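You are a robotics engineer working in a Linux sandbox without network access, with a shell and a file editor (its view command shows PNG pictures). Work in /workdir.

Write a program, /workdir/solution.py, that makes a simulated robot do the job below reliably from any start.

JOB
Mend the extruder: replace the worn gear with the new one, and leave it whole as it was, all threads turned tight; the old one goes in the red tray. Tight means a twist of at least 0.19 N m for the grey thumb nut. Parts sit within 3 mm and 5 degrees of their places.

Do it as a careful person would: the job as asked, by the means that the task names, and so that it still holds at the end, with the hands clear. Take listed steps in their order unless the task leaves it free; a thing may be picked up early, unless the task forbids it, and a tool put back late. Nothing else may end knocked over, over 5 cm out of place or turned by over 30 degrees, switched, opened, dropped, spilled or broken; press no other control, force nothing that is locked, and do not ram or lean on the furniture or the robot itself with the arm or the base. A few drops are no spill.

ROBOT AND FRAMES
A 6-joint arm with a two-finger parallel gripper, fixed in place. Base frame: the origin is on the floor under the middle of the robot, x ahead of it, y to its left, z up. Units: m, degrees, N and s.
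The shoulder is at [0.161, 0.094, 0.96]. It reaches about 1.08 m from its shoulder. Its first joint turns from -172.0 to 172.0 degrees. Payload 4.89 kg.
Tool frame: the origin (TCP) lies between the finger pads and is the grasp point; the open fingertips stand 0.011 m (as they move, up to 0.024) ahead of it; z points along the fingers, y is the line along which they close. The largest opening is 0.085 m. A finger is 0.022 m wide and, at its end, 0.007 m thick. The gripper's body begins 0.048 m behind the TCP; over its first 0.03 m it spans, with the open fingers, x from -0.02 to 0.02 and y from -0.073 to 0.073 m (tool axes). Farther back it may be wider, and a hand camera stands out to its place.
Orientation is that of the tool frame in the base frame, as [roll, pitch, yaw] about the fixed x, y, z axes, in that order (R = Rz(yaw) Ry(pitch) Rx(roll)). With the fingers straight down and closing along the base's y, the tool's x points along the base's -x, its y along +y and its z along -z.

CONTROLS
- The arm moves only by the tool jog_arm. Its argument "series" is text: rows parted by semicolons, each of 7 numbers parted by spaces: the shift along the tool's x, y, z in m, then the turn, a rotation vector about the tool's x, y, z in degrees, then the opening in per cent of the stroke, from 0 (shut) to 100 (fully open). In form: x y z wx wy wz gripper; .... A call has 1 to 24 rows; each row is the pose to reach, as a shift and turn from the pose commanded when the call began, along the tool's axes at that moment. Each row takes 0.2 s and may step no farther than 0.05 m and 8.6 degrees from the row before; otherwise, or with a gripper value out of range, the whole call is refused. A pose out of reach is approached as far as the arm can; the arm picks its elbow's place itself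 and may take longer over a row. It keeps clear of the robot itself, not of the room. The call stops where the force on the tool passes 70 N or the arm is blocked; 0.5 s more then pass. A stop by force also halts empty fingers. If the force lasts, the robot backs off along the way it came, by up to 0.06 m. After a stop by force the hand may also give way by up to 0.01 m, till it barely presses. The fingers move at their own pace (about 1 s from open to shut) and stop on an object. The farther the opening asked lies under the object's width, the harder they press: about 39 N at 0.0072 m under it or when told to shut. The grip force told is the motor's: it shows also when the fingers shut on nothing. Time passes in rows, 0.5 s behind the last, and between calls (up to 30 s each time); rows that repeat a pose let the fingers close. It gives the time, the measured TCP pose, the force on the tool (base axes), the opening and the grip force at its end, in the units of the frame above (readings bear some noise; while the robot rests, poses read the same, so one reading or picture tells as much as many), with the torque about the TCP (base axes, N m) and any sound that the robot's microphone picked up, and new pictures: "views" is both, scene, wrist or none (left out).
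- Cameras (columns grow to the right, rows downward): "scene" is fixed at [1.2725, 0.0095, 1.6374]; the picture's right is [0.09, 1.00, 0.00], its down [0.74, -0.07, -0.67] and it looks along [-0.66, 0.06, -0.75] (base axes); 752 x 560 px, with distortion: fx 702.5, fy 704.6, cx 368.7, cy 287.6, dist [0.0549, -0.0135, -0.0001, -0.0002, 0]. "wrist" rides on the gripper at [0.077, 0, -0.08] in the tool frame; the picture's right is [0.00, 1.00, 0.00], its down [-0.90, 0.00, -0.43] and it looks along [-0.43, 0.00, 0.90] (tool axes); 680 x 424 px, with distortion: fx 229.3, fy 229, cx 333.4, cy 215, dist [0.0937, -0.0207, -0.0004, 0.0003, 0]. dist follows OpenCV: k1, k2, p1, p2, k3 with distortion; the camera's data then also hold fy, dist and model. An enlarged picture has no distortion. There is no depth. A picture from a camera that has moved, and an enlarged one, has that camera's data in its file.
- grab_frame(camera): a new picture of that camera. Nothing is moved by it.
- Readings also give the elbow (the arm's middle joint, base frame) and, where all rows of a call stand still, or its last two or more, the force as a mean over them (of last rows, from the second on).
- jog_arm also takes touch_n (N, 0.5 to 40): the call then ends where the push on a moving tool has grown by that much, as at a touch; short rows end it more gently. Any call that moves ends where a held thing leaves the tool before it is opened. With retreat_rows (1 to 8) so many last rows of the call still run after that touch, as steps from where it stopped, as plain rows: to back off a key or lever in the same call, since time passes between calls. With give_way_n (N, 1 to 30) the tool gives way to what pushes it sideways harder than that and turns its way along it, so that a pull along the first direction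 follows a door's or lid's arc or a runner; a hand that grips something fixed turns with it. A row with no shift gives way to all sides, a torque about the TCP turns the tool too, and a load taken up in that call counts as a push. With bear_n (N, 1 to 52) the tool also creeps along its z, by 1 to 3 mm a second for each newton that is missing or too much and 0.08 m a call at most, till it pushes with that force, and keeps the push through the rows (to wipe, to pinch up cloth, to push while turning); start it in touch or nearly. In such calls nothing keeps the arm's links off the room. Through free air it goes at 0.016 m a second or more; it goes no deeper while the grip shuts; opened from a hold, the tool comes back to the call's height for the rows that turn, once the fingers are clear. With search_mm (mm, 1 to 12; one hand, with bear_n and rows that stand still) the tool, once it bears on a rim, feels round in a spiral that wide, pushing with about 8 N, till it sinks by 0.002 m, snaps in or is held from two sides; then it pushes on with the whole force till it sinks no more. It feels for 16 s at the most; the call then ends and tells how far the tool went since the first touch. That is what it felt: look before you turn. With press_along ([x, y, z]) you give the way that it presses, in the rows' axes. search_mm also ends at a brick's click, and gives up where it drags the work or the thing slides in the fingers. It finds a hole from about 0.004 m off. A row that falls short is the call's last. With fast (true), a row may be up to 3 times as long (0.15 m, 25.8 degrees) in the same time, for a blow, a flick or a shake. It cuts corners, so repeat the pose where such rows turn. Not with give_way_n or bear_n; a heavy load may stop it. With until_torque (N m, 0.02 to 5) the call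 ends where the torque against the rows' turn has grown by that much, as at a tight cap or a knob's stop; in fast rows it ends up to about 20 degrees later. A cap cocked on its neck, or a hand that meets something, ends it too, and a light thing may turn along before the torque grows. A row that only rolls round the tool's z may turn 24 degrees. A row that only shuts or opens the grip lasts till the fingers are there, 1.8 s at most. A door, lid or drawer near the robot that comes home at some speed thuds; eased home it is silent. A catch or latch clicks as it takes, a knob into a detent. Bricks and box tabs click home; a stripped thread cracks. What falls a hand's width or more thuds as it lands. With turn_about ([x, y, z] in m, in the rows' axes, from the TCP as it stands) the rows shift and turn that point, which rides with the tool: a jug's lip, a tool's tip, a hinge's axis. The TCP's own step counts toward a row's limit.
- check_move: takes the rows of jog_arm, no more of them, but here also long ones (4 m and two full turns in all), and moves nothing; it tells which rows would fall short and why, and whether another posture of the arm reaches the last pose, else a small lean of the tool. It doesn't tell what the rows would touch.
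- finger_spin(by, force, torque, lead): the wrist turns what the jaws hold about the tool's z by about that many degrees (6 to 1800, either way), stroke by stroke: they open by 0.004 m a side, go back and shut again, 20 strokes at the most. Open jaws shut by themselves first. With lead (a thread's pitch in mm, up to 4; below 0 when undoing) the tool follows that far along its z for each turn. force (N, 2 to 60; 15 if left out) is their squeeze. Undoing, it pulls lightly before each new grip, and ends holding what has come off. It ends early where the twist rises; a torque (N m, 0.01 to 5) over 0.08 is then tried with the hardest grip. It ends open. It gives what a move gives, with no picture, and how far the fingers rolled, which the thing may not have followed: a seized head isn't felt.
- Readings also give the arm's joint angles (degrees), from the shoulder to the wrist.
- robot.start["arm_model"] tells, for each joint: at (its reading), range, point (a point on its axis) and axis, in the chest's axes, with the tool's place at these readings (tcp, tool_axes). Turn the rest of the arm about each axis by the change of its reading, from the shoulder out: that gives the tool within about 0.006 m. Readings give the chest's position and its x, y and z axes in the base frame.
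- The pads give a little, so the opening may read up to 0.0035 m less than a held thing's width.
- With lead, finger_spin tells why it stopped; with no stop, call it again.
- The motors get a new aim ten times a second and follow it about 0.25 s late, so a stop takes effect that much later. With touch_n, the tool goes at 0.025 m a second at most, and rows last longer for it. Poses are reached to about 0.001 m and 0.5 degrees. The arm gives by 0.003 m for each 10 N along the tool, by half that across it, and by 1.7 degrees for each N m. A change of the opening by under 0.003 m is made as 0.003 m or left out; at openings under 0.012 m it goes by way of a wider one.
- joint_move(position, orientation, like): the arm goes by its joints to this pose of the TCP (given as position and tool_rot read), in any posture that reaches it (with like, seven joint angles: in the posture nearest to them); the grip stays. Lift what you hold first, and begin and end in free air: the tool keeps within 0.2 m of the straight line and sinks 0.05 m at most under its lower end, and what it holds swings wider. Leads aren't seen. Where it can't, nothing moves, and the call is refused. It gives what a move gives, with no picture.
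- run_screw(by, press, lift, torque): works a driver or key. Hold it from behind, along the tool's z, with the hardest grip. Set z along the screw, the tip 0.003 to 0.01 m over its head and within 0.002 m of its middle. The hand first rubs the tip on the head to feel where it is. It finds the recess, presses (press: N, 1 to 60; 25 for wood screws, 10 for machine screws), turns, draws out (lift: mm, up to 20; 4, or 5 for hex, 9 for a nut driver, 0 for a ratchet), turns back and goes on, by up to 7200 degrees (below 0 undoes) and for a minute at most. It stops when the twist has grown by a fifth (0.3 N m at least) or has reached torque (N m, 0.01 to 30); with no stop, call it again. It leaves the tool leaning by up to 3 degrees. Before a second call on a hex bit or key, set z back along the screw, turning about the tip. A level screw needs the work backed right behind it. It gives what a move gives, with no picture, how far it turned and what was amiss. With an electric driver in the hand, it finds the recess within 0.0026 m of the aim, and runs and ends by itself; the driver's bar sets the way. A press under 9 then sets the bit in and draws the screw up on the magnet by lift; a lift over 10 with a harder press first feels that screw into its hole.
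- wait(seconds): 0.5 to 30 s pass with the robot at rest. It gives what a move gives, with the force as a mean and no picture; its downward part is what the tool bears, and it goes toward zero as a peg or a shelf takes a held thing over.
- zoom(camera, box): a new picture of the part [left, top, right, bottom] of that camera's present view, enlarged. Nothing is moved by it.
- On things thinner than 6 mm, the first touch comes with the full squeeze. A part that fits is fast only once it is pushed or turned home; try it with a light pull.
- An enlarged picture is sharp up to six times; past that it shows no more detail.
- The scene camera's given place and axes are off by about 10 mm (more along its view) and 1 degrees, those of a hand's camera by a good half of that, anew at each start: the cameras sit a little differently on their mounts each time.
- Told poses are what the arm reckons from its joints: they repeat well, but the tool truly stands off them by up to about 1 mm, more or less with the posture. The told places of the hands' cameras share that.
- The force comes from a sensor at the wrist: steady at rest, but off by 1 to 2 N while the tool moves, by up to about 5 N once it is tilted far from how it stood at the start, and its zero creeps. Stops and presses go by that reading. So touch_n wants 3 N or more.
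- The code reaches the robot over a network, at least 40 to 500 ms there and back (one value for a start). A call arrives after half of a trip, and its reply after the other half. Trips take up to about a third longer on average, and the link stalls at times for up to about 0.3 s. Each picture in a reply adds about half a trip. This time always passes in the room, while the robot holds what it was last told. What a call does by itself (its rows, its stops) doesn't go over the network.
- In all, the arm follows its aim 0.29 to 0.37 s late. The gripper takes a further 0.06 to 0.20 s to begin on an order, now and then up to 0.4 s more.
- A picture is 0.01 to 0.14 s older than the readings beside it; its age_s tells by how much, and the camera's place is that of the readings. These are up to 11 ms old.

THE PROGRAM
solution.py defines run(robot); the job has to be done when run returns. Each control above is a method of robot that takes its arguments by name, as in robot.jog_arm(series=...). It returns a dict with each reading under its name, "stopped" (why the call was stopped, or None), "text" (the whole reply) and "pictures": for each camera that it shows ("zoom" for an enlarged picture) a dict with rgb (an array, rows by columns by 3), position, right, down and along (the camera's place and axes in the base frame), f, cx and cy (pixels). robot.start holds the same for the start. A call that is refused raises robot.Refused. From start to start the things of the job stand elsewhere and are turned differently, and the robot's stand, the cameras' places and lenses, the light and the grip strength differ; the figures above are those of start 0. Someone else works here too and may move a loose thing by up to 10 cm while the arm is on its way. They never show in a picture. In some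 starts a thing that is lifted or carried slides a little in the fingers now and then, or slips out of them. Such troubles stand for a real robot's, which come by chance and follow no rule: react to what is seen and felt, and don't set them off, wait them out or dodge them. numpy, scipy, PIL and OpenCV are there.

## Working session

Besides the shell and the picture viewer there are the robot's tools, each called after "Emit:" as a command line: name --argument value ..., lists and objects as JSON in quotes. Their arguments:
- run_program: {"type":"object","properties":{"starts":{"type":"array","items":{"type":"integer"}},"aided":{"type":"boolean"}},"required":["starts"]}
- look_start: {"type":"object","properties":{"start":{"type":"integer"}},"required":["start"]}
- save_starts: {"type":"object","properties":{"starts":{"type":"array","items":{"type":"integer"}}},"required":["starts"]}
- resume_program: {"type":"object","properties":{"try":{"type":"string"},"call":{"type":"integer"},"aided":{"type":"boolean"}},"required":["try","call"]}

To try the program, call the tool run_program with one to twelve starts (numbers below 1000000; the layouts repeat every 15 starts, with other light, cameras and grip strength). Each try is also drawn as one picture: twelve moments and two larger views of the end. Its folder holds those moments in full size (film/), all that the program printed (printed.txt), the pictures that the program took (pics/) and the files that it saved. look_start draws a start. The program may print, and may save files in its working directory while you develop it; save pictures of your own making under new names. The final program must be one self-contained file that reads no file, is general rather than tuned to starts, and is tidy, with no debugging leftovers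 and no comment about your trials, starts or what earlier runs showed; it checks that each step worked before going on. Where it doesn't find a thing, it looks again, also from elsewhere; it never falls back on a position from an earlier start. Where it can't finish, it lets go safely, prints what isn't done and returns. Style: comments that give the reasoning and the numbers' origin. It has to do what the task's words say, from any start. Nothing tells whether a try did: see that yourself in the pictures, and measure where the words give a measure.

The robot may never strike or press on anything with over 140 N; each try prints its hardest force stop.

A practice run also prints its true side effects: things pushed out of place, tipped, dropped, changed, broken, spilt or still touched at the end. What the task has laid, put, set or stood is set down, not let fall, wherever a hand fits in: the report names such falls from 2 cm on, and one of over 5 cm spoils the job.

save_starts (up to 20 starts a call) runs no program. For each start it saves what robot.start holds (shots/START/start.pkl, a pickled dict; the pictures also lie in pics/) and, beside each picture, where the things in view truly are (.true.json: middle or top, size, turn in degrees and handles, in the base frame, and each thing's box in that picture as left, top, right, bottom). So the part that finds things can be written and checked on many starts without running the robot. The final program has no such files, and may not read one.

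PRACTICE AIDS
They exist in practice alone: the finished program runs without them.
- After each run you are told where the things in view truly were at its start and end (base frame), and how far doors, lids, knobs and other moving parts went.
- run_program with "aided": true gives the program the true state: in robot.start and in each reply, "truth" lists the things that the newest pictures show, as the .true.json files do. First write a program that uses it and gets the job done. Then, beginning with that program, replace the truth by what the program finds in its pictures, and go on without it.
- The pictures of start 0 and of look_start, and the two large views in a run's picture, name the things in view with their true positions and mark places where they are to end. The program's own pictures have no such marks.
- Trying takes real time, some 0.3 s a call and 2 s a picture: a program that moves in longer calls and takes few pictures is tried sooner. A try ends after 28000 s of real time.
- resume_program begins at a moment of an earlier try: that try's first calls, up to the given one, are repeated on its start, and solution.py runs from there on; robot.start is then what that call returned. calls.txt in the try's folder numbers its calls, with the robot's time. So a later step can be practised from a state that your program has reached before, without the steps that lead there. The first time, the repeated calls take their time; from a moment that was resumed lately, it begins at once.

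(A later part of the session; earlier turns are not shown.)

Emit:
run_program --starts '[0,1,4]' --aided true

```text
start 0: the program ran to its end; ended at 732 s after 397 calls; force stops 0; side effects: fd nut1 is still touched; picture: runs/011_start0/film.png
truly, at the start (base frame, m): new gear middle [0.785, -0.1, 0.811], turned -34.0 degrees; blue bridge middle [0.82, 0.05, 0.891], turned -90.0 degrees; grey thumb nut middle [0.82, 0.104, 0.902], turned -90.0 degrees; grey thumb nut middle [0.82, -0.004, 0.902], turned -90.0 degrees; worn gear middle [0.82, 0.042, 0.869], turned -90.0 degrees; tray top [0.79, -0.245, 0.804], turned -90.0 degrees
truly, at the end (base frame, m): new gear middle [0.819, 0.042, 0.869], turned 15.0 degrees; blue bridge middle [0.82, 0.049, 0.891], turned -90.0 degrees; grey thumb nut middle [0.819, 0.104, 0.902], turned 31.0 degrees; grey thumb nut middle [0.72, -0.013, 0.807], turned 61.0 degrees; worn gear middle [0.785, -0.241, 0.815], turned -105.0 degrees; tray top [0.79, -0.245, 0.804], turned -90.0 degrees; extruder middle [0.82, 0.05, 0.851], turned -90.0 degrees; grey printed cover middle [0.975, 0.11, 0.815], turned -90.0 degrees; green misprint middle [1.03, 0.195, 0.817], turned -90.0 degrees; sanding block middle [0.99, -0.05, 0.815], turned -75.0 degrees; purple misprint middle [1.01, 0.25, 0.818], turned -90.0 degrees; hex key middle [1.07, 0.09, 0.802], turned -85.0 degrees; extruder leaflet middle [0.781, 0.342, 0.8], turned -91.0 degrees; red tray middle [0.79, -0.245, 0.81], turned -90.0 degrees
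truly, parts that move: brass insert of the orange mount slides from 0 (shut) to 10 (open) mm: 0 at the start, 0 to 0 on the way, 0 at the end; kitchen scale tare button slides from 0 (shut) to 2 (open) mm: -0 at the start, -0 to -0 on the way, -0 at the end; brass insert of the blue mount slides from 0 (shut) to 10 (open) mm: 0 at the start, 0 to 0 on the way, 0 at the end
pose is now the measured one
     < roll -305.8000 0.0010 -> -0.4002 p=[0.8194 0.1041 0.9207] tw=-0.28 w=0.0252 j6=-140 stopped in row 2: the torque grew by the amount as
   !! #389 stopped in row 2: the torque grew by the amount asked; the commanded pose is now the measured one
     < roll -305.4000 0.0010 -> -0.7000 p=[0.8194 0.1040 0.9207] tw=-0.42 w=0.0252 j6=-140 stopped in row 2: the torque grew by the amount as
   !! #390 stopped in row 2: the torque grew by the amount asked; the commanded pose is now the measured one
     < roll -304.8000 0.0010 -> -0.5000 p=[0.8194 0.1040 0.9206] tw=-0.38 w=0.0252 j6=-139 stopped in row 2: the torque grew by the amount as
   !! #391 stopped in row 2: the torque grew by the amount asked; the commanded pose is now the measured one
     < roll -304.2000 0.0010 -> -1.0000 p=[0.8195 0.1039 0.9206] tw=-0.40 w=0.0252 j6=-138 stopped in row 2: the torque grew by the amount as
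   !! #392 stopped in row 2: the torque grew by the amount asked; the commanded pose is now the measured one
     < roll -303.2000 0.0010 -> -0.5002 p=[0.8195 0.1039 0.9206] tw=-0.37 w=0.0252 j6=-138 stopped in row 2: the torque grew by the amount as
   !! #393 stopped in row 2: the torque grew by the amount asked; the commanded pose is now the measured one
     < roll -302.7000 0.0010 -> -0.7998 p=[0.8196 0.1038 0.9206] tw=-0.37 w=0.0252 j6=-137 stopped in row 2: the torque grew by the amount as
   !! #394 stopped in row 2: the torque grew by the amount asked; the commanded pose is now the measured one
     < roll -301.9000 0.0010 -> -0.6002 p=[0.8196 0.1038 0.9206] tw=-0.33 w=0.0252 j6=-136 stopped in row 2: the torque grew by the amount as
   !! #395 stopped in row 2: the torque grew by the amount asked; the commanded pose is now the measured one
     < roll -301.3000 0.0010 -> -0.5000 p=[0.8196 0.1038 0.9206] tw=-0.30 w=0.0252 j6=-136 stopped in row 2: the torque grew by the amount as
   !! #396 stopped in row 2: the torque grew by the amount asked; the commanded pose is now the measured one
     < roll -300.9000 0.0010 -> -0.7000 p=[0.8196 0.1037 0.9206] tw=-0.28 w=0.0252 j6=-135 stopped in row 2: the torque grew by the amount as
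   !! #397 stopped in row 2: the torque grew by the amount asked; the commanded pose is now the measured one
     < roll -300.1000 0.0010 -> -0.5000 p=[0.8197 0.1037 0.9206] tw=-0.25 w=0.0252 j6=-135 stopped in row 2: the torque grew by the amount as
Not done: the second thumb nut does not get tight
END t=732 calls=397

start 1: the program ran to its end; ended at 517 s after 301 calls; force stops 0; side effects: fd bridge is still touched; picture: runs/011_start1/film.png
truly, at the start (base frame, m): new gear middle [0.994, -0.259, 0.811], turned 173.0 degrees; ball bearing middle [0.92, -0.058, 0.884], turned -90.0 degrees; blue bridge middle [0.92, -0.05, 0.891], turned -90.0 degrees; grey thumb nut middle [0.92, 0.004, 0.902], turned -90.0 degrees; grey thumb nut middle [0.92, -0.104, 0.902], turned -90.0 degrees; worn gear middle [0.92, -0.058, 0.869], turned -90.0 degrees; tray top [0.89, -0.345, 0.804], turned -90.0 degrees
truly, at the end (base frame, m): new gear middle [0.92, -0.058, 0.869], turned -171.0 degrees; ball bearing middle [0.92, -0.058, 0.884], turned -90.0 degrees; blue bridge middle [0.962, -0.056, 0.938], turned -89.0 degrees; grey thumb nut middle [0.815, -0.066, 0.807], turned 60.0 degrees; grey thumb nut middle [0.821, -0.112, 0.807], turned 46.0 degrees; worn gear middle [0.888, -0.352, 0.815], turned -120.0 degrees; tray top [0.89, -0.345, 0.804], turned -90.0 degrees; extruder middle [0.92, -0.05, 0.851], turned -90.0 degrees; grey printed cover middle [1.075, 0.01, 0.815], turned -90.0 degrees; sanding block middle [1.09, -0.15, 0.815], turned -75.0 degrees; hex key middle [1.17, -0.01, 0.802], turned -85.0 degrees; green misprint middle [1.13, 0.095, 0.817], turned -90.0 degrees; purple misprint middle [1.11, 0.15, 0.818], turned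 -90.0 degrees; brass insert of the orange mount middle [1.24, -0.02, 0.824], slid to 0.0 (shut 0.0, open 0.01); orange printed mount middle [1.24, -0.02, 0.81], turned -90.0 degrees; red tray middle [0.89, -0.345, 0.81], turned -90.0 degrees
truly, parts that move: brass insert of the orange mount slides from 0 (shut) to 10 (open) mm: 0 at the start, 0 to 0 on the way, 0 at the end; kitchen scale tare button slides from 0 (shut) to 2 (open) mm: -0 at the start, -0 to -0 on the way, -0 at the end; brass insert of the blue mount slides from 0 (shut) to 10 (open) mm: 0 at the start, 0 to 0 on the way, 0 at the end
ut of reach
  > recover bridge  [#284 t=497]
  > fit bridge  [#285 t=498]
   > sight_extruder -89.9438 0.0000  [#285 t=498]
   !! #286 out of reach, approached as far as the arm can: row 1 (row 1: joint 3 at its end (1 is at the shoulder); short by 0.008 m and 4.0 degrees)
   !! #287 out of reach, approached as far as the arm can: row 1 (row 1: joint 3 at its end (1 is at the shoulder); short by 0.008 m and 3.0 degrees)
   !! #288 out of reach, approached as far as the arm can: row 1 (row 1: joint 3 at its end (1 is at the shoulder); short by 0.009 m and 3.0 degrees)
bridge: the place is out of reach
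  > recover bridge  [#288 t=502]
  > fit bridge  [#289 t=503]
   > sight_extruder -89.9438 0.0000  [#289 t=503]
   !! #290 out of reach, approached as far as the arm can: row 1 (row 1: joint 3 at its end (1 is at the shoulder); short by 0.008 m and 2.0 degrees)
   !! #291 out of reach, approached as far as the arm can: row 1 (row 1: joint 3 at its end (1 is at the shoulder); short by 0.008 m and 3.0 degrees)
   !! #292 out of reach, approached as far as the arm can: row 1 (row 1: joint 3 at its end (1 is at the shoulder); short by 0.008 m and 2.0 degrees)
bridge: the place is out of reach
  > recover bridge  [#292 t=506]
  > fit bridge  [#293 t=508]
   > sight_extruder -89.9438 0.0000  [#293 t=508]
   !! #294 out of reach, approached as far as the arm can: row 1 (row 1: joint 3 at its end (1 is at the shoulder); short by 0.008 m and 2.0 degrees)
   !! #295 out of reach, approached as far as the arm can: row 1 (row 1: joint 3 at its end (1 is at the shoulder); short by 0.008 m and 2.0 degrees)
   !! #296 out of reach, approached as far as the arm can: row 1 (row 1: joint 3 at its end (1 is at the shoulder); short by 0.008 m and 2.0 degrees)
bridge: the place is out of reach
  > recover bridge  [#296 t=511]
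  > fit bridge  [#297 t=513]
   > sight_extruder -89.9438 0.0000  [#297 t=513]
   !! #298 out of reach, approached as far as the arm can: row 1 (row 1: joint 3 at its end (1 is at the shoulder); short by 0.008 m and 2.0 degrees)
   !! #299 out of reach, approached as far as the arm can: row 1 (row 1: joint 3 at its end (1 is at the shoulder); short by 0.008 m and 2.0 degrees)
   !! #300 out of reach, approached as far as the arm can: row 1 (row 1: joint 3 at its end (1 is at the shoulder); short by 0.008 m and 2.0 degrees)
bridge: the place is out of reach
  > recover bridge  [#300 t=516]
Not done: the bridge could not be put in its place
END t=517 calls=301

start 4: the program ran to its end; ended at 758 s after 401 calls; force stops 0; side effects: fd nut1 is still touched; picture: runs/011_start4/film.png
truly, at the start (base frame, m): new gear middle [0.904, 0.149, 0.811], turned 43.0 degrees; blue bridge middle [0.87, 0.0, 0.891], turned -90.0 degrees; grey thumb nut middle [0.87, 0.054, 0.902], turned -90.0 degrees; grey thumb nut middle [0.87, -0.054, 0.902], turned -90.0 degrees; worn gear middle [0.87, -0.008, 0.869], turned -90.0 degrees; tray top [0.803, -0.161, 0.804], turned -85.0 degrees
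truly, at the end (base frame, m): new gear middle [0.87, -0.008, 0.869], turned 97.0 degrees; blue bridge middle [0.87, 0.0, 0.891], turned -90.0 degrees; grey thumb nut middle [0.87, 0.054, 0.902], turned 57.0 degrees; grey thumb nut middle [0.771, -0.061, 0.807], turned 61.0 degrees; worn gear middle [0.802, -0.161, 0.815], turned -105.0 degrees; tray top [0.805, -0.163, 0.804], turned -85.0 degrees; extruder middle [0.87, 0.0, 0.851], turned -90.0 degrees; grey printed cover middle [1.025, 0.06, 0.815], turned -90.0 degrees; green misprint middle [1.08, 0.145, 0.817], turned -90.0 degrees; sanding block middle [1.04, -0.1, 0.815], turned -75.0 degrees; red tray middle [0.805, -0.163, 0.81], turned -85.0 degrees; purple misprint middle [1.06, 0.2, 0.818], turned -90.0 degrees; hex key middle [1.12, 0.04, 0.802], turned -85.0 degrees; extruder leaflet middle [0.871, 0.308, 0.8], turned -93.0 degrees; brass insert of the orange mount middle [1.19, 0.03, 0.824], slid to 0.0 (shut 0.0, open 0.01); orange printed mount middle [1.19, 0.03, 0.81], turned -90.0 degrees
truly, parts that move: brass insert of the orange mount slides from 0 (shut) to 10 (open) mm: 0 at the start, 0 to 0 on the way, 0 at the end; kitchen scale tare button slides from 0 (shut) to 2 (open) mm: -0 at the start, -0 to -0 on the way, -0 at the end
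pose is now the measured one
     < roll -309.7000 0.0010 -> -0.4000 p=[0.8697 0.0543 0.9206] tw=-0.23 w=0.0260 j6=-144 stopped in row 2: the torque grew by the amount as
   !! #393 stopped in row 2: the torque grew by the amount asked; the commanded pose is now the measured one
     < roll -309.2000 0.0010 -> -0.7000 p=[0.8697 0.0543 0.9205] tw=-0.20 w=0.0255 j6=-144 stopped in row 2: the torque grew by the amount as
   !! #394 stopped in row 2: the torque grew by the amount asked; the commanded pose is now the measured one
     < roll -308.6000 0.0010 -> -0.4000 p=[0.8696 0.0543 0.9205] tw=-0.19 w=0.0255 j6=-143 stopped in row 2: the torque grew by the amount as
   !! #395 stopped in row 2: the torque grew by the amount asked; the commanded pose is now the measured one
     < roll -308.2000 0.0010 -> -0.4000 p=[0.8696 0.0543 0.9205] tw=-0.17 w=0.0255 j6=-143 stopped in row 2: the torque grew by the amount as
   !! #396 stopped in row 2: the torque grew by the amount asked; the commanded pose is now the measured one
     < roll -307.8000 0.0010 -> -0.4000 p=[0.8696 0.0543 0.9205] tw=-0.16 w=0.0253 j6=-142 stopped in row 2: the torque grew by the amount as
   !! #397 stopped in row 2: the torque grew by the amount asked; the commanded pose is now the measured one
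     < roll -307.4000 0.0010 -> -0.4005 p=[0.8696 0.0543 0.9205] tw=-0.16 w=0.0253 j6=-142 stopped in row 2: the torque grew by the amount as
   !! #398 stopped in row 2: the torque grew by the amount asked; the commanded pose is now the measured one
     < roll -307.0000 0.0010 -> -0.7000 p=[0.8696 0.0543 0.9205] tw=-0.17 w=0.0253 j6=-141 stopped in row 2: the torque grew by the amount as
   !! #399 stopped in row 2: the torque grew by the amount asked; the commanded pose is now the measured one
     < roll -306.3000 0.0010 -> -0.4000 p=[0.8696 0.0543 0.9205] tw=-0.16 w=0.0253 j6=-141 stopped in row 2: the torque grew by the amount as
   !! #400 stopped in row 2: the torque grew by the amount asked; the commanded pose is now the measured one
     < roll -305.9000 0.0010 -> -0.4995 p=[0.8696 0.0543 0.9205] tw=-0.16 w=0.0253 j6=-140 stopped in row 2: the torque grew by the amount as
   !! #401 stopped in row 2: the torque grew by the amount asked; the commanded pose is now the measured one
     < roll -305.4000 0.0010 -> -0.8000 p=[0.8696 0.0543 0.9205] tw=-0.18 w=0.0253 j6=-140 stopped in row 2: the torque grew by the amount as
Not done: the second thumb nut does not get tight
END t=758 calls=401
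```

```bash
cd /workdir; grep -v "commanded pose is now" runs/011_start0/printed.txt | cut -c1-190 | awk 'NR<=260' | grep -v "search NUT.*pic#[0-9]\{1,2\}$" | head -250
```

```text
> mend   [#0 t=0]
 > survey   [#0 t=0]
  < search BRIDGE [0.8101 0.0000 0.8870 0.0000] 0.5000 -> ([0.8148 0.0525 0.8870 -85.0000],0.9333) pic#0
  < search BRIDGE [0.8148 0.0525 0.8870 -85.0000] 0.0800 -> ([0.8278 0.0522 0.8870 85.0000],0.9000) pic#2
  > calibrate   [#2 t=4]
   < trace NUT [0.8275 0.1087 0.8950 0.0000] 0.0023 -> [0.8277 0.1087 0.8950 0.0000] q=(48, 24.0, 0.06) pic#4
   < trace NUT [0.8282 -0.0013 0.8950 0.0000] 0.0023 -> [0.8282 -0.0015 0.8950 0.0000] q=(48, 24.0, 0.04) pic#4
   < adjust (([0.8479 0.0538 1.0104],[-0.0622 0.9013 0.4286 0.9981 0.0571 0.0247 -0.0022 0.4294],first thumb nut,[0.0558 -0.0233 0.1896]),([0.8479 0.0538 1.0104],[-0.0622 0.9013 0.4286 0.998
   < trace NUT [0.8256 0.1070 0.8984 0.0000] 0.0023 -> [0.8257 0.1072 0.8984 0.0000] q=(48, 24.0, -0.07) pic#7
   < trace NUT [0.8260 -0.0001 0.8984 0.0000] 0.0023 -> [0.8262 -0.0003 0.8984 0.0000] q=(48, 24.0, -0.08) pic#7
   < adjust (([0.8479 0.0538 1.0104],[-0.0622 0.9013 0.4286 0.9981 0.0571 0.0247 -0.0022 0.4294],first thumb nut,[0.0558 -0.0233 0.1896]),([0.8479 0.0538 1.0104],[-0.0622 0.9013 0.4286 0.998
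   < trace NUT [0.8239 0.1062 0.8980 0.0000] 0.0023 -> [0.8239 0.1063 0.8980 0.0000] q=(48, 24.0, -0.13) pic#11
   < trace NUT [0.8250 -0.0010 0.8980 0.0000] 0.0023 -> [0.8252 -0.0011 0.8980 0.0000] q=(48, 24.0, -0.09) pic#11
   < adjust (([0.8479 0.0538 1.0104],[-0.0622 0.9013 0.4286 0.9981 0.0571 0.0247 -0.0022 0.4294],first thumb nut,[0.0558 -0.0233 0.1896]),([0.8479 0.0538 1.0104],[-0.0622 0.9013 0.4286 0.998
   < trace NUT [0.8185 0.1094 0.8974 0.0000] 0.0023 -> None q= pic#14
   < trace NUT [0.8191 0.0022 0.8974 0.0000] 0.0023 -> [0.8190 0.0021 0.8974 0.0000] q=(48, 24.0, -0.09) pic#14
   < adjust (..7) -> 0.0001 err=[-3.0339 -4.4651 -1.8592 0.7322 -0.1282 0.1491] ext=[0.8199 0.0495 0.8024 90.0887]
   < trace NUT [0.8201 0.1034 0.8974 0.0000] 0.0023 -> [0.8201 0.1032 0.8974 0.0000] q=(48, 24.0, 0.08) pic#16
   < trace NUT [0.8199 -0.0046 0.8974 0.0000] 0.0023 -> [0.8199 -0.0043 0.8974 0.0000] q=(48, 24.0, 0.11) pic#16
   < adjust (..9) -> 0.0001 err=[-2.9073 -4.6433 -1.9457 0.6503 -0.1643 0.1463] ext=[0.8199 0.0496 0.8024 90.0506]
   < trace NUT [0.8202 0.1039 0.8974 0.0000] 0.0023 -> [0.8202 0.1038 0.8974 0.0000] q=(48, 24.0, 0.11) pic#19
   < trace NUT [0.8199 -0.0045 0.8974 0.0000] 0.0023 -> [0.8199 -0.0044 0.8974 0.0000] q=(48, 24.0, -0.03) pic#19
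   < adjust (..11) -> 0.0001 err=[-2.7030 -4.6652 -1.9505 0.6327 -0.2183 0.1680] ext=[0.8199 0.0496 0.8024 89.9764]
   < trace NUT [0.8199 0.1039 0.8974 0.0000] 0.0023 -> [0.8198 0.1041 0.8974 0.0000] q=(48, 24.0, 0.02) pic#23
   < trace NUT [0.8198 -0.0037 0.8974 0.0000] 0.0023 -> [0.8198 -0.0037 0.8974 0.0000] q=(48, 24.0, 0.21) pic#23
   < adjust (..13) -> 0.0002 err=[-2.5909 -5.2354 -1.1312 0.5258 -0.2468 0.2059] ext=[0.8199 0.0497 0.8016 89.9404]
   < trace NUT [0.8199 0.1032 0.8966 0.0000] 0.0023 -> [0.8197 0.1039 0.8966 0.0000] q=(48, 24.0, 0.16) pic#26
   < trace NUT [0.8198 -0.0044 0.8966 0.0000] 0.0023 -> [0.8199 -0.0042 0.8966 0.0000] q=(48, 24.0, 0.07) pic#26
   < adjust (..15) -> 0.0002 err=[-2.5130 -5.2645 -1.2729 0.4916 -0.2658 0.2142] ext=[0.8199 0.0497 0.8018 89.9520]
   < adjust (..15) -> 0.0002 err=[-2.5130 -5.2645 -1.2729 0.4916 -0.2658 0.2142] ext=[0.8199 0.0497 0.8018 89.9520]
   < feel 0.9010 3 -> True p=[0.8200 0.0747 0.9193] tw=0.01 w=0.0000 j6=-94 stopped in row 17: the force on the tool changed b
   < adjust (..15) 0.8001 -> 0.0002 err=[-2.5109 -5.9877 0.2512 0.4928 -0.2658 0.2137] ext=[0.8199 0.0497 0.8001 89.9526]
  < calibrate  -> True
  < search NEW_GEAR [0.8199 0.0497 0.8001 0.0000] 0.5000 -> ([0.7799 -0.0978 0.8001 0.0000],1.0000) pic#0
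  < search NEW_GEAR [0.8199 0.0497 0.8001 0.0000] 0.5000 -> ([0.7824 -0.0965 0.8001 0.0000],1.0000) pic#35
  < search TRAY [0.8199 0.0497 0.8001 0.0000] 0.5000 -> ([0.7847 -0.2468 0.8001 0.0000],1.0000) pic#0
  < search TRAY [0.8199 0.0497 0.8001 0.0000] 0.5000 -> ([0.7929 -0.2248 0.8001 0.0000],0.6708) pic#35
 > transfer first thumb nut park  [#35 t=61]
  > free_spot first thumb nut  [#35 t=61]
  < free_spot  -> [0.7199 -0.0103 0.8001 -0.0474]
  > pick_from_seat first thumb nut  [#37 t=63]
   > sight_extruder   [#37 t=63]
    < trace DECK [0.8199 0.0497 0.8001 -90.0474] 0.0040 -> None q=(23, 0.0, -0.0) pic#39
    > locate extruder DECK [0.8199 0.0497 0.8001 -90.0474]  [#39 t=65]
     < search DECK [0.8199 0.0497 0.8001 -90.0474] 0.0350 -> ([0.8194 0.0440 0.8001 85.0000],0.4968) pic#41
     < trace DECK [0.8194 0.0440 0.8001 85.0000] 0.0095 -> [0.8190 0.0497 0.8001 89.9388] q=(44, 11.3, -0.0) pic#41
    < locate  -> [0.8190 0.0497 0.8001 89.9388]
    < trace DECK [0.8190 0.0497 0.8001 -90.0612] 0.0040 -> [0.8197 0.0499 0.8001 -90.0171] q=(46, 11.7, -0.0) pic#43
   < sight_extruder  -> view
   > close_look first thumb nut [0.8197 -0.0041 0.8951 -90.0171] 0.0060  [#45 t=72]
    < trace NUT [0.8198 -0.0044 0.8951 0.0000] 0.0023 -> [0.8197 -0.0043 0.8951 0.0000] q=(48, 24.0, -0.02) pic#46
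   < close_look  -> [0.8197 -0.0043 0.8951 0.0000]
   > close_on first thumb nut [0.8197 -0.0043 0.8951 0.0000] -0.0171  [#46 t=72]
    < settle [0.8197 -0.0043 0.9371] -0.0171 0.0000 -> None miss=[-0.5402 0.0000 0.1947]
    < feel 0.9211 4 -> False p=[0.8193 -0.0042 0.9210] tw=0.01 w=0.0400 j6=-10 
   > unscrew first thumb nut  [#55 t=84]
    < roll 154.5000 0.0010 -> 154.5000 p=[0.8203 -0.0041 0.9215] tw=-0.01 w=0.0260 j6=-165 
    < roll -330.0000 -> -330.0000 p=[0.8193 -0.0043 0.9214] tw=0.01 w=0.0396 j6=165 
    < roll 330.0000 0.0010 -> 330.0000 p=[0.8191 -0.0039 0.9226] tw=0.00 w=0.0260 j6=-165 
    < roll -330.1000 -> -330.1000 p=[0.8199 -0.0048 0.9221] tw=0.01 w=0.0396 j6=165 
    < roll 329.8000 0.0010 -> 329.8000 p=[0.8197 -0.0042 0.9232] tw=-0.01 w=0.0260 j6=-165 
    < roll -329.7000 -> -329.7000 p=[0.8196 -0.0041 0.9230] tw=0.01 w=0.0396 j6=165 
    < roll 330.2000 0.0010 -> 330.2000 p=[0.8196 -0.0042 0.9241] tw=-0.03 w=0.0260 j6=-165 
    < roll -330.2000 -> -330.2000 p=[0.8199 -0.0042 0.9246] tw=0.00 w=0.0396 j6=165 
    < roll 330.2000 0.0010 -> 330.2000 p=[0.8198 -0.0041 0.9256] tw=-0.02 w=0.0260 j6=-165 
    < roll -330.3000 -> -330.3000 p=[0.8198 -0.0041 0.9256] tw=0.01 w=0.0396 j6=165 
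    < roll 330.1000 0.0010 -> 330.1000 p=[0.8200 -0.0042 0.9264] tw=-0.02 w=0.0260 j6=-165 
    > on_thread   [#76 t=144]
    < on_thread  -> True
    < roll -330.1000 -> -330.1000 p=[0.8200 -0.0043 0.9264] tw=0.01 w=0.0396 j6=165 
    < roll 330.3000 0.0010 -> 330.3000 p=[0.8199 -0.0042 0.9275] tw=-0.02 w=0.0260 j6=-165 
    > on_thread   [#81 t=158]
    < on_thread  -> True
    < roll -330.0000 -> -330.0000 p=[0.8199 -0.0042 0.9277] tw=0.00 w=0.0396 j6=165 
    < roll 329.8000 0.0010 -> 329.8000 p=[0.8199 -0.0044 0.9283] tw=0.01 w=0.0260 j6=-165 
    > on_thread   [#86 t=170]
    < on_thread  -> False
   < feel 0.9341 8 -> False p=[0.8197 -0.0042 0.9342] tw=0.00 w=0.0260 j6=-165 
  > park first thumb nut  [#89 t=175]
   > set_down [0.7199 -0.0103 0.8001 -0.0474]  [#89 t=175]
    < feel 0.8341 3 -> False p=[0.7198 -0.0102 0.8336] tw=0.02 w=0.0260 j6=-13 
    < feel 0.8201 3 -> True p=[0.7200 -0.0100 0.8264] tw=0.01 w=0.0260 j6=-13 stopped in row 7: the force on the tool changed by
    > let_go   [#93 t=186]
 > transfer second thumb nut park  [#95 t=190]
  > free_spot second thumb nut  [#95 t=190]
  < free_spot  -> [0.7237 0.0339 0.8001 -0.0171]
  > pick_from_seat second thumb nut  [#97 t=191]
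   > sight_extruder   [#97 t=191]
    < trace DECK [0.8197 0.0499 0.8001 -90.0171] 0.0040 -> [0.8198 0.0499 0.8001 -90.0263] q=(45, 11.7, 0.0) pic#99
   < sight_extruder  -> view
   > close_look second thumb nut [0.8199 0.1039 0.8951 -90.0263] 0.0060  [#101 t=196]
    < search NUT [0.8199 0.1039 0.8951 -90.0263] 0.0060 -> ([0.8200 0.1040 0.8951 0.0000],1.0000) pic#102
    < trace NUT [0.8200 0.1040 0.8951 0.0000] 0.0023 -> [0.8199 0.1039 0.8951 0.0000] q=(48, 24.0, -0.02) pic#102
   < close_look  -> [0.8199 0.1039 0.8951 0.0000]
   > close_on second thumb nut [0.8199 0.1039 0.8951 0.0000] -0.0263  [#102 t=196]
    < settle [0.8199 0.1039 0.9371] -0.0263 0.0000 -> None miss=[0.0127 -0.9602 0.0947]
    < feel 0.9211 4 -> False p=[0.8197 0.1036 0.9212] tw=0.02 w=0.0396 j6=-2 
   > unscrew second thumb nut  [#111 t=208]
    < roll 162.5000 0.0010 -> 162.5000 p=[0.8198 0.1038 0.9219] tw=-0.02 w=0.0260 j6=-165 
    < roll -329.7000 -> -329.7000 p=[0.8196 0.1037 0.9216] tw=0.01 w=0.0396 j6=165 
    < roll 329.9000 0.0010 -> 329.9000 p=[0.8197 0.1040 0.9226] tw=-0.03 w=0.0260 j6=-165 
    < roll -329.9000 -> -329.9000 p=[0.8198 0.1038 0.9226] tw=0.01 w=0.0396 j6=165 
    < roll 330.0000 0.0010 -> 330.0000 p=[0.8197 0.1039 0.9237] tw=-0.01 w=0.0260 j6=-165 
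    < roll -330.0000 -> -330.0000 p=[0.8197 0.1037 0.9237] tw=0.00 w=0.0396 j6=165 
    < roll 330.1000 0.0010 -> 330.1000 p=[0.8199 0.1037 0.9246] tw=-0.02 w=0.0260 j6=-165 
    < roll -330.0000 -> -330.0000 p=[0.8199 0.1036 0.9245] tw=0.02 w=0.0396 j6=165 
    < roll 330.0000 0.0010 -> 330.0000 p=[0.8198 0.1038 0.9255] tw=-0.01 w=0.0260 j6=-165 
    < roll -330.1000 -> -330.1000 p=[0.8198 0.1037 0.9254] tw=0.01 w=0.0396 j6=165 
    < roll 329.8000 0.0010 -> 329.8000 p=[0.8196 0.1040 0.9262] tw=-0.02 w=0.0260 j6=-165 
    > on_thread   [#132 t=268]
    < on_thread  -> True
    < roll -329.6000 -> -329.6000 p=[0.8196 0.1039 0.9261] tw=0.01 w=0.0396 j6=165 
    < roll 329.7000 0.0010 -> 329.7000 p=[0.8196 0.1037 0.9275] tw=-0.02 w=0.0260 j6=-165 
    > on_thread   [#137 t=281]
    < on_thread  -> True
    < roll -329.9000 -> -329.9000 p=[0.8195 0.1035 0.9274] tw=0.00 w=0.0396 j6=165 
    < roll 329.7000 0.0010 -> 329.7000 p=[0.8196 0.1035 0.9279] tw=0.00 w=0.0260 j6=-165 
    > on_thread   [#142 t=294]
    < on_thread  -> False
   < feel 0.9345 8 -> False p=[0.8199 0.1036 0.9341] tw=0.01 w=0.0260 j6=-164 
  > park second thumb nut  [#145 t=299]
   > set_down [0.7237 0.0339 0.8001 -0.0171]  [#145 t=299]
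    < feel 0.8345 3 -> False p=[0.7237 0.0340 0.8347] tw=0.03 w=0.0260 j6=-9 
    < feel 0.8205 3 -> True p=[0.7237 0.0336 0.8260] tw=0.02 w=0.0260 j6=-9 stopped in row 7: the force on the tool changed by
    > let_go   [#149 t=310]
 > transfer bridge park  [#151 t=314]
  > free_spot bridge  [#151 t=314]
  < free_spot  -> [0.6918 0.1139 0.8001 -90.0263]
  > pick_from_seat bridge  [#153 t=315]
   > sight_extruder   [#153 t=315]
    < trace DECK [0.8198 0.0499 0.8001 -90.0263] 0.0040 -> [0.8196 0.0497 0.8001 -90.0437] q=(45, 11.4, 0.0) pic#155
   < sight_extruder  -> view
   > close_on bridge [0.8196 0.0497 0.8871 -90.0437] -90.0437  [#157 t=322]
    < settle [0.8196 0.0497 0.9229] -90.0437 0.0000 -> None miss=[-0.4237 -0.2872 0.3676]
    < feel 0.9119 4 -> False p=[0.8198 0.0496 0.9120] tw=0.02 w=0.0428 j6=84 
   < feel 0.9331 8 -> False p=[0.8200 0.0494 0.9330] tw=-0.01 w=0.0281 j6=84 
  > park bridge  [#168 t=337]
   > set_down [0.6918 0.1139 0.8001 -90.0263]  [#168 t=337]
    < feel 0.8331 3 -> False p=[0.6919 0.1139 0.8338] tw=0.02 w=0.0281 j6=-92 
    < feel 0.8191 3 -> True p=[0.6917 0.1139 0.8263] tw=0.03 w=0.0281 j6=-92 stopped in row 6: the force on the tool changed by
    > let_go   [#173 t=350]
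 > transfer ball bearing park  [#175 t=354]
  > free_spot ball bearing  [#175 t=354]
  < free_spot  -> [0.6756 -0.0063 0.8001 -0.0437]
  > pick_from_seat ball bearing  [#177 t=357]
   > sight_extruder   [#177 t=357]
    < trace DECK [0.8196 0.0497 0.8001 -90.0437] 0.0040 -> [0.8197 0.0500 0.8001 -89.9620] q=(70, 22.5, 0.0) pic#179
   < sight_extruder  -> view
   > close_on ball bearing [0.8197 0.0420 0.8801 -89.9620] 0.0380  [#181 t=362]
    < settle [0.8197 0.0420 0.9153] 0.0380 0.0000 -> None miss=[0.0948 0.1449 -0.1005]
    < feel 0.9053 4 -> False p=[0.8195 0.0426 0.9051] tw=0.02 w=0.0360 j6=-7 
   < feel 0.9232 8 -> False p=[0.8196 0.0422 0.9227] tw=-0.01 w=0.0220 j6=-7 
  > park ball bearing  [#190 t=374]
   > set_down [0.6756 -0.0063 0.8001 -0.0437]  [#190 t=374]
    < feel 0.8332 3 -> False p=[0.6754 -0.0062 0.8329] tw=0.02 w=0.0220 j6=-13 
    < feel 0.8192 3 -> True p=[0.6756 -0.0064 0.8252] tw=0.02 w=0.0220 j6=-13 stopped in row 7: the force on the tool changed by
    > let_go   [#194 t=382]
 > transfer worn gear discard  [#196 t=385]
  > pick_from_seat worn gear  [#196 t=385]
   > sight_extruder   [#196 t=385]
    < trace DECK [0.8197 0.0500 0.8001 -89.9620] 0.0040 -> [0.8194 0.0499 0.8001 -89.9615] q=(75, 26.0, -0.0) pic#198
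   < sight_extruder  -> view
   > close_on worn gear [0.8194 0.0419 0.8581 -89.9615] 0.0385  [#200 t=390]
    < settle [0.8194 0.0419 0.9083] 0.0385 0.0000 -> None miss=[0.0143 -0.0428 2.2995]
    < feel 0.8953 4 -> False p=[0.8191 0.0423 0.8951] tw=0.01 w=0.0356 j6=-7 
   < feel 0.9353 8 -> False p=[0.8189 0.0424 0.9356] tw=0.01 w=0.0220 j6=-7 
  > discard worn gear  [#210 t=405]
   > locate red tray TRAY [0.7847 -0.2468 0.8001 0.0000]  [#210 t=405]
    < search TRAY [0.7847 -0.2468 0.8001 0.0000] 0.0350 -> ([0.7854 -0.2405 0.8001 0.0000],0.9777) pic#212
   < locate  -> [0.7854 -0.2405 0.8001 0.0000]
   > set_down [0.7854 -0.2405 0.8041 0.0000]  [#212 t=408]
    < feel 0.8493 3 -> False p=[0.7841 -0.2401 0.8489] tw=0.03 w=0.0220 j6=-13 
    < feel 0.8353 3 -> True p=[0.7842 -0.2400 0.8414] tw=0.02 w=0.0220 j6=-13 stopped in row 7: the force on the tool changed by
    > let_go   [#216 t=415]
 > transfer new gear fit  [#218 t=418]
  > pick_from_bench new gear  [#218 t=418]
   > locate new gear NEW_GEAR [0.7799 -0.0978 0.8001 0.0000]  [#218 t=418]
    < search NEW_GEAR [0.7799 -0.0978 0.8001 0.0000] 0.0350 -> ([0.7824 -0.1003 0.8001 0.0000],1.0000) pic#220
    < trace NEW_GEAR [0.7824 -0.1003 0.8001 0.0000] 0.0050 -> [0.7841 -0.1002 0.8001 0.0000] q=(48, 24.0, -0.06) pic#220
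   < locate  -> [0.7841 -0.1002 0.8001 0.0000]
   > close_look new gear [0.7841 -0.1002 0.8001 0.0000] 0.0080  [#222 t=424]
    < trace NEW_GEAR [0.7841 -0.1002 0.8001 0.0000] 0.0040 -> [0.7844 -0.0998 0.8001 0.0000] q=(48, 24.0, 0.07) pic#223
   < close_look  -> [0.7844 -0.0998 0.8001 0.0000]
   > close_on new gear [0.7844 -0.0998 0.8001 0.0000] -44.9615 0.0000  [#223 t=424]
    < settle [0.7844 -0.0998 0.8503] -44.9615 0.0000 -> None miss=[0.1980 -0.1366 2.3995]
    < feel 0.8373 4 -> False p=[0.7847 -0.0997 0.8373] tw=0.02 w=0.0356 j6=27 
  > fit new gear  [#230 t=434]
   > sight_extruder 0.0385 0.0000  [#230 t=434]
    < trace DECK [0.8194 0.0499 0.8001 -89.9615] 0.0040 -> [0.8197 0.0497 0.8001 -90.0023] q=(60, 25.7, 0.0) pic#232
   < sight_extruder  -> view
   > close_look new gear [0.8297 0.0495 0.9226 44.7615] 0.0040  [#232 t=437]
    < trace NEW_GEAR [0.8297 0.0495 0.9226 44.7615] 0.0040 -> [0.8299 0.0495 0.9226 44.7615] q=(48, 24.0, 0.07) pic#233
   < close_look  -> [0.8299 0.0495 0.9226 44.7615]
   < settle [0.8197 0.0417 0.9344] 0.0385 0.0000 -> None miss=[0.1250 0.1808 -0.0000]
   < feel 0.8924 5 -> True p=[0.8194 0.0416 0.9059] tw=0.03 w=0.0216 j6=-7 stopped in row 18: the force on the tool changed b
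   > mesh 0.8954  [#242 t=451]
    < feel 0.8924 5 -> True p=[0.8194 0.0414 0.8953] tw=0.01 w=0.0216 j6=-10 stopped in row 9: the force on the tool changed by
   > let_go   [#244 t=455]
 > transfer ball bearing fit  [#246 t=458]
  > pick_from_bench ball bearing  [#246 t=458]
   > locate ball bearing BEARING [0.6758 -0.0064 0.8001 -89.8000]  [#246 t=458]
    < search BEARING [0.6758 -0.0064 0.8001 -89.8000] 0.0350 -> ([0.6746 -0.0065 0.8001 0.0000],1.0000) pic#248
    < trace BEARING [0.6746 -0.0065 0.8001 0.0000] 0.0022 -> [0.6747 -0.0066 0.8001 0.0000] q=(48, 24.0, 0.03) pic#248
   < locate  -> [0.6747 -0.0066 0.8001 0.0000]
   > close_look ball bearing [0.6747 -0.0066 0.8001 0.0000] 0.0080  [#250 t=463]
    < search BEARING [0.6747 -0.0066 0.8001 0.0000] 0.0080 -> ([0.6753 -0.0063 0.8001 0.0000],1.0000) pic#251
    < trace BEARING [0.6753 -0.0063 0.8001 0.0000] 0.0022 -> [0.6752 -0.0063 0.8001 0.0000] q=(48, 24.0, 0.03) pic#251
   < close_look  -> [0.6752 -0.0063 0.8001 0.0000]
   > close_on ball bearing [0.6752 -0.0063 0.8001 0.0000] -0.0023 0.0000  [#251 t=463]
    < settle [0.6752 -0.0063 0.8353] -0.0023 0.0000 -> None miss=[-0.0279 -0.1901 1.9995]
    < feel 0.8253 4 -> False p=[0.6753 -0.0067 0.8253] tw=0.02 w=0.0364 j6=-13 
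  > fit ball bearing  [#256 t=471]
   > sight_extruder -0.0023 0.0000  [#256 t=471]
    < trace DECK [0.8197 0.0497 0.8001 -90.0023] 0.0040 -> [0.8195 0.0499 0.8001 -89.9968] q=(65, 20.5, 0.0) pic#258
   < sight_extruder  -> view
   > close_look ball bearing [0.8294 0.0500 0.9346 0.0023] 0.0040  [#258 t=473]
    < search BEARING [0.8294 0.0500 0.9346 0.0023] 0.0040 -> ([0.8296 0.0501 0.9346 0.0000],1.0000) pic#259
    < trace BEARING [0.8296 0.0501 0.9346 0.0000] 0.0022 -> [0.8297 0.0500 0.9346 0.0000] q=(48, 24.0, 0.02) pic#259
   < close_look  -> [0.8297 0.0500 0.9346 0.0000]
   < settle [0.8194 0.0418 0.9222] -0.0023 0.0000 -> None miss=[-0.0845 0.2555 0.1000]
   < feel 0.9022 5 -> True p=[0.8194 0.0415 0.9050] tw=0.02 w=0.0220 j6=-7 stopped in row 11: the force on the tool changed b
   > let_go   [#262 t=480]
 > transfer bridge fit  [#264 t=483]
  > pick_from_bench bridge  [#264 t=483]
   > locate bridge BRIDGE [0.6917 0.1138 0.8001 89.9000]  [#264 t=483]
    < search BRIDGE [0.6917 0.1138 0.8001 89.9000] 0.0350 -> ([0.6912 0.1133 0.8001 -90.0000],1.0000) pic#266
    < trace BRIDGE [0.6912 0.1133 0.8001 -90.0000] 0.0095 -> [0.6916 0.1130 0.8001 -91.1481] q=(66, 15.4, -0.24) pic#266
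   < locate  -> [0.6916 0.1130 0.8001 88.8519]
   > close_look bridge [0.6916 0.1130 0.8001 88.8519] 0.0080  [#268 t=490]
    < trace BRIDGE [0.6916 0.1130 0.8001 88.8519] 0.0080 -> [0.6919 0.1119 0.8001 89.9221] q=(72, 24.0, 0.0) pic#269
   < close_look  -> [0.6919 0.1119 0.8001 89.9221]
   > close_on bridge [0.6919 0.1119 0.8001 89.9221] 89.9221 0.0000  [#269 t=490]
    < settle [0.6919 0.1119 0.8359] 89.9221 0.0000 -> None miss=[0.0820 0.0270 0.0676]
    < feel 0.8249 4 -> False p=[0.6923 0.1118 0.8252] tw=0.01 w=0.0416 j6=-92 
  > fit bridge  [#273 t=496]
   > sight_extruder -89.9968 0.0000  [#273 t=496]
    < trace DECK [0.8195 0.0499 0.8001 -89.9968] 0.0040 -> [0.8198 0.0499 0.8001 -89.9086] q=(48, 16.8, 0.0) pic#276
   < sight_extruder  -> view
   > close_look bridge [0.8697 0.0497 0.9345 -89.9000] 0.0040  [#276 t=504]
    < trace BRIDGE [0.8697 0.0497 0.9345 -89.9000] 0.0040 -> [0.8695 0.0481 0.9345 -89.9611] q=(62, 24.0, -0.01) pic#277
   < close_look  -> [0.8695 0.0481 0.9345 -89.9611]
   > free_spot bridge  [#277 t=504]
   < free_spot  -> [0.6918 0.1139 0.8001 -89.9086]
```

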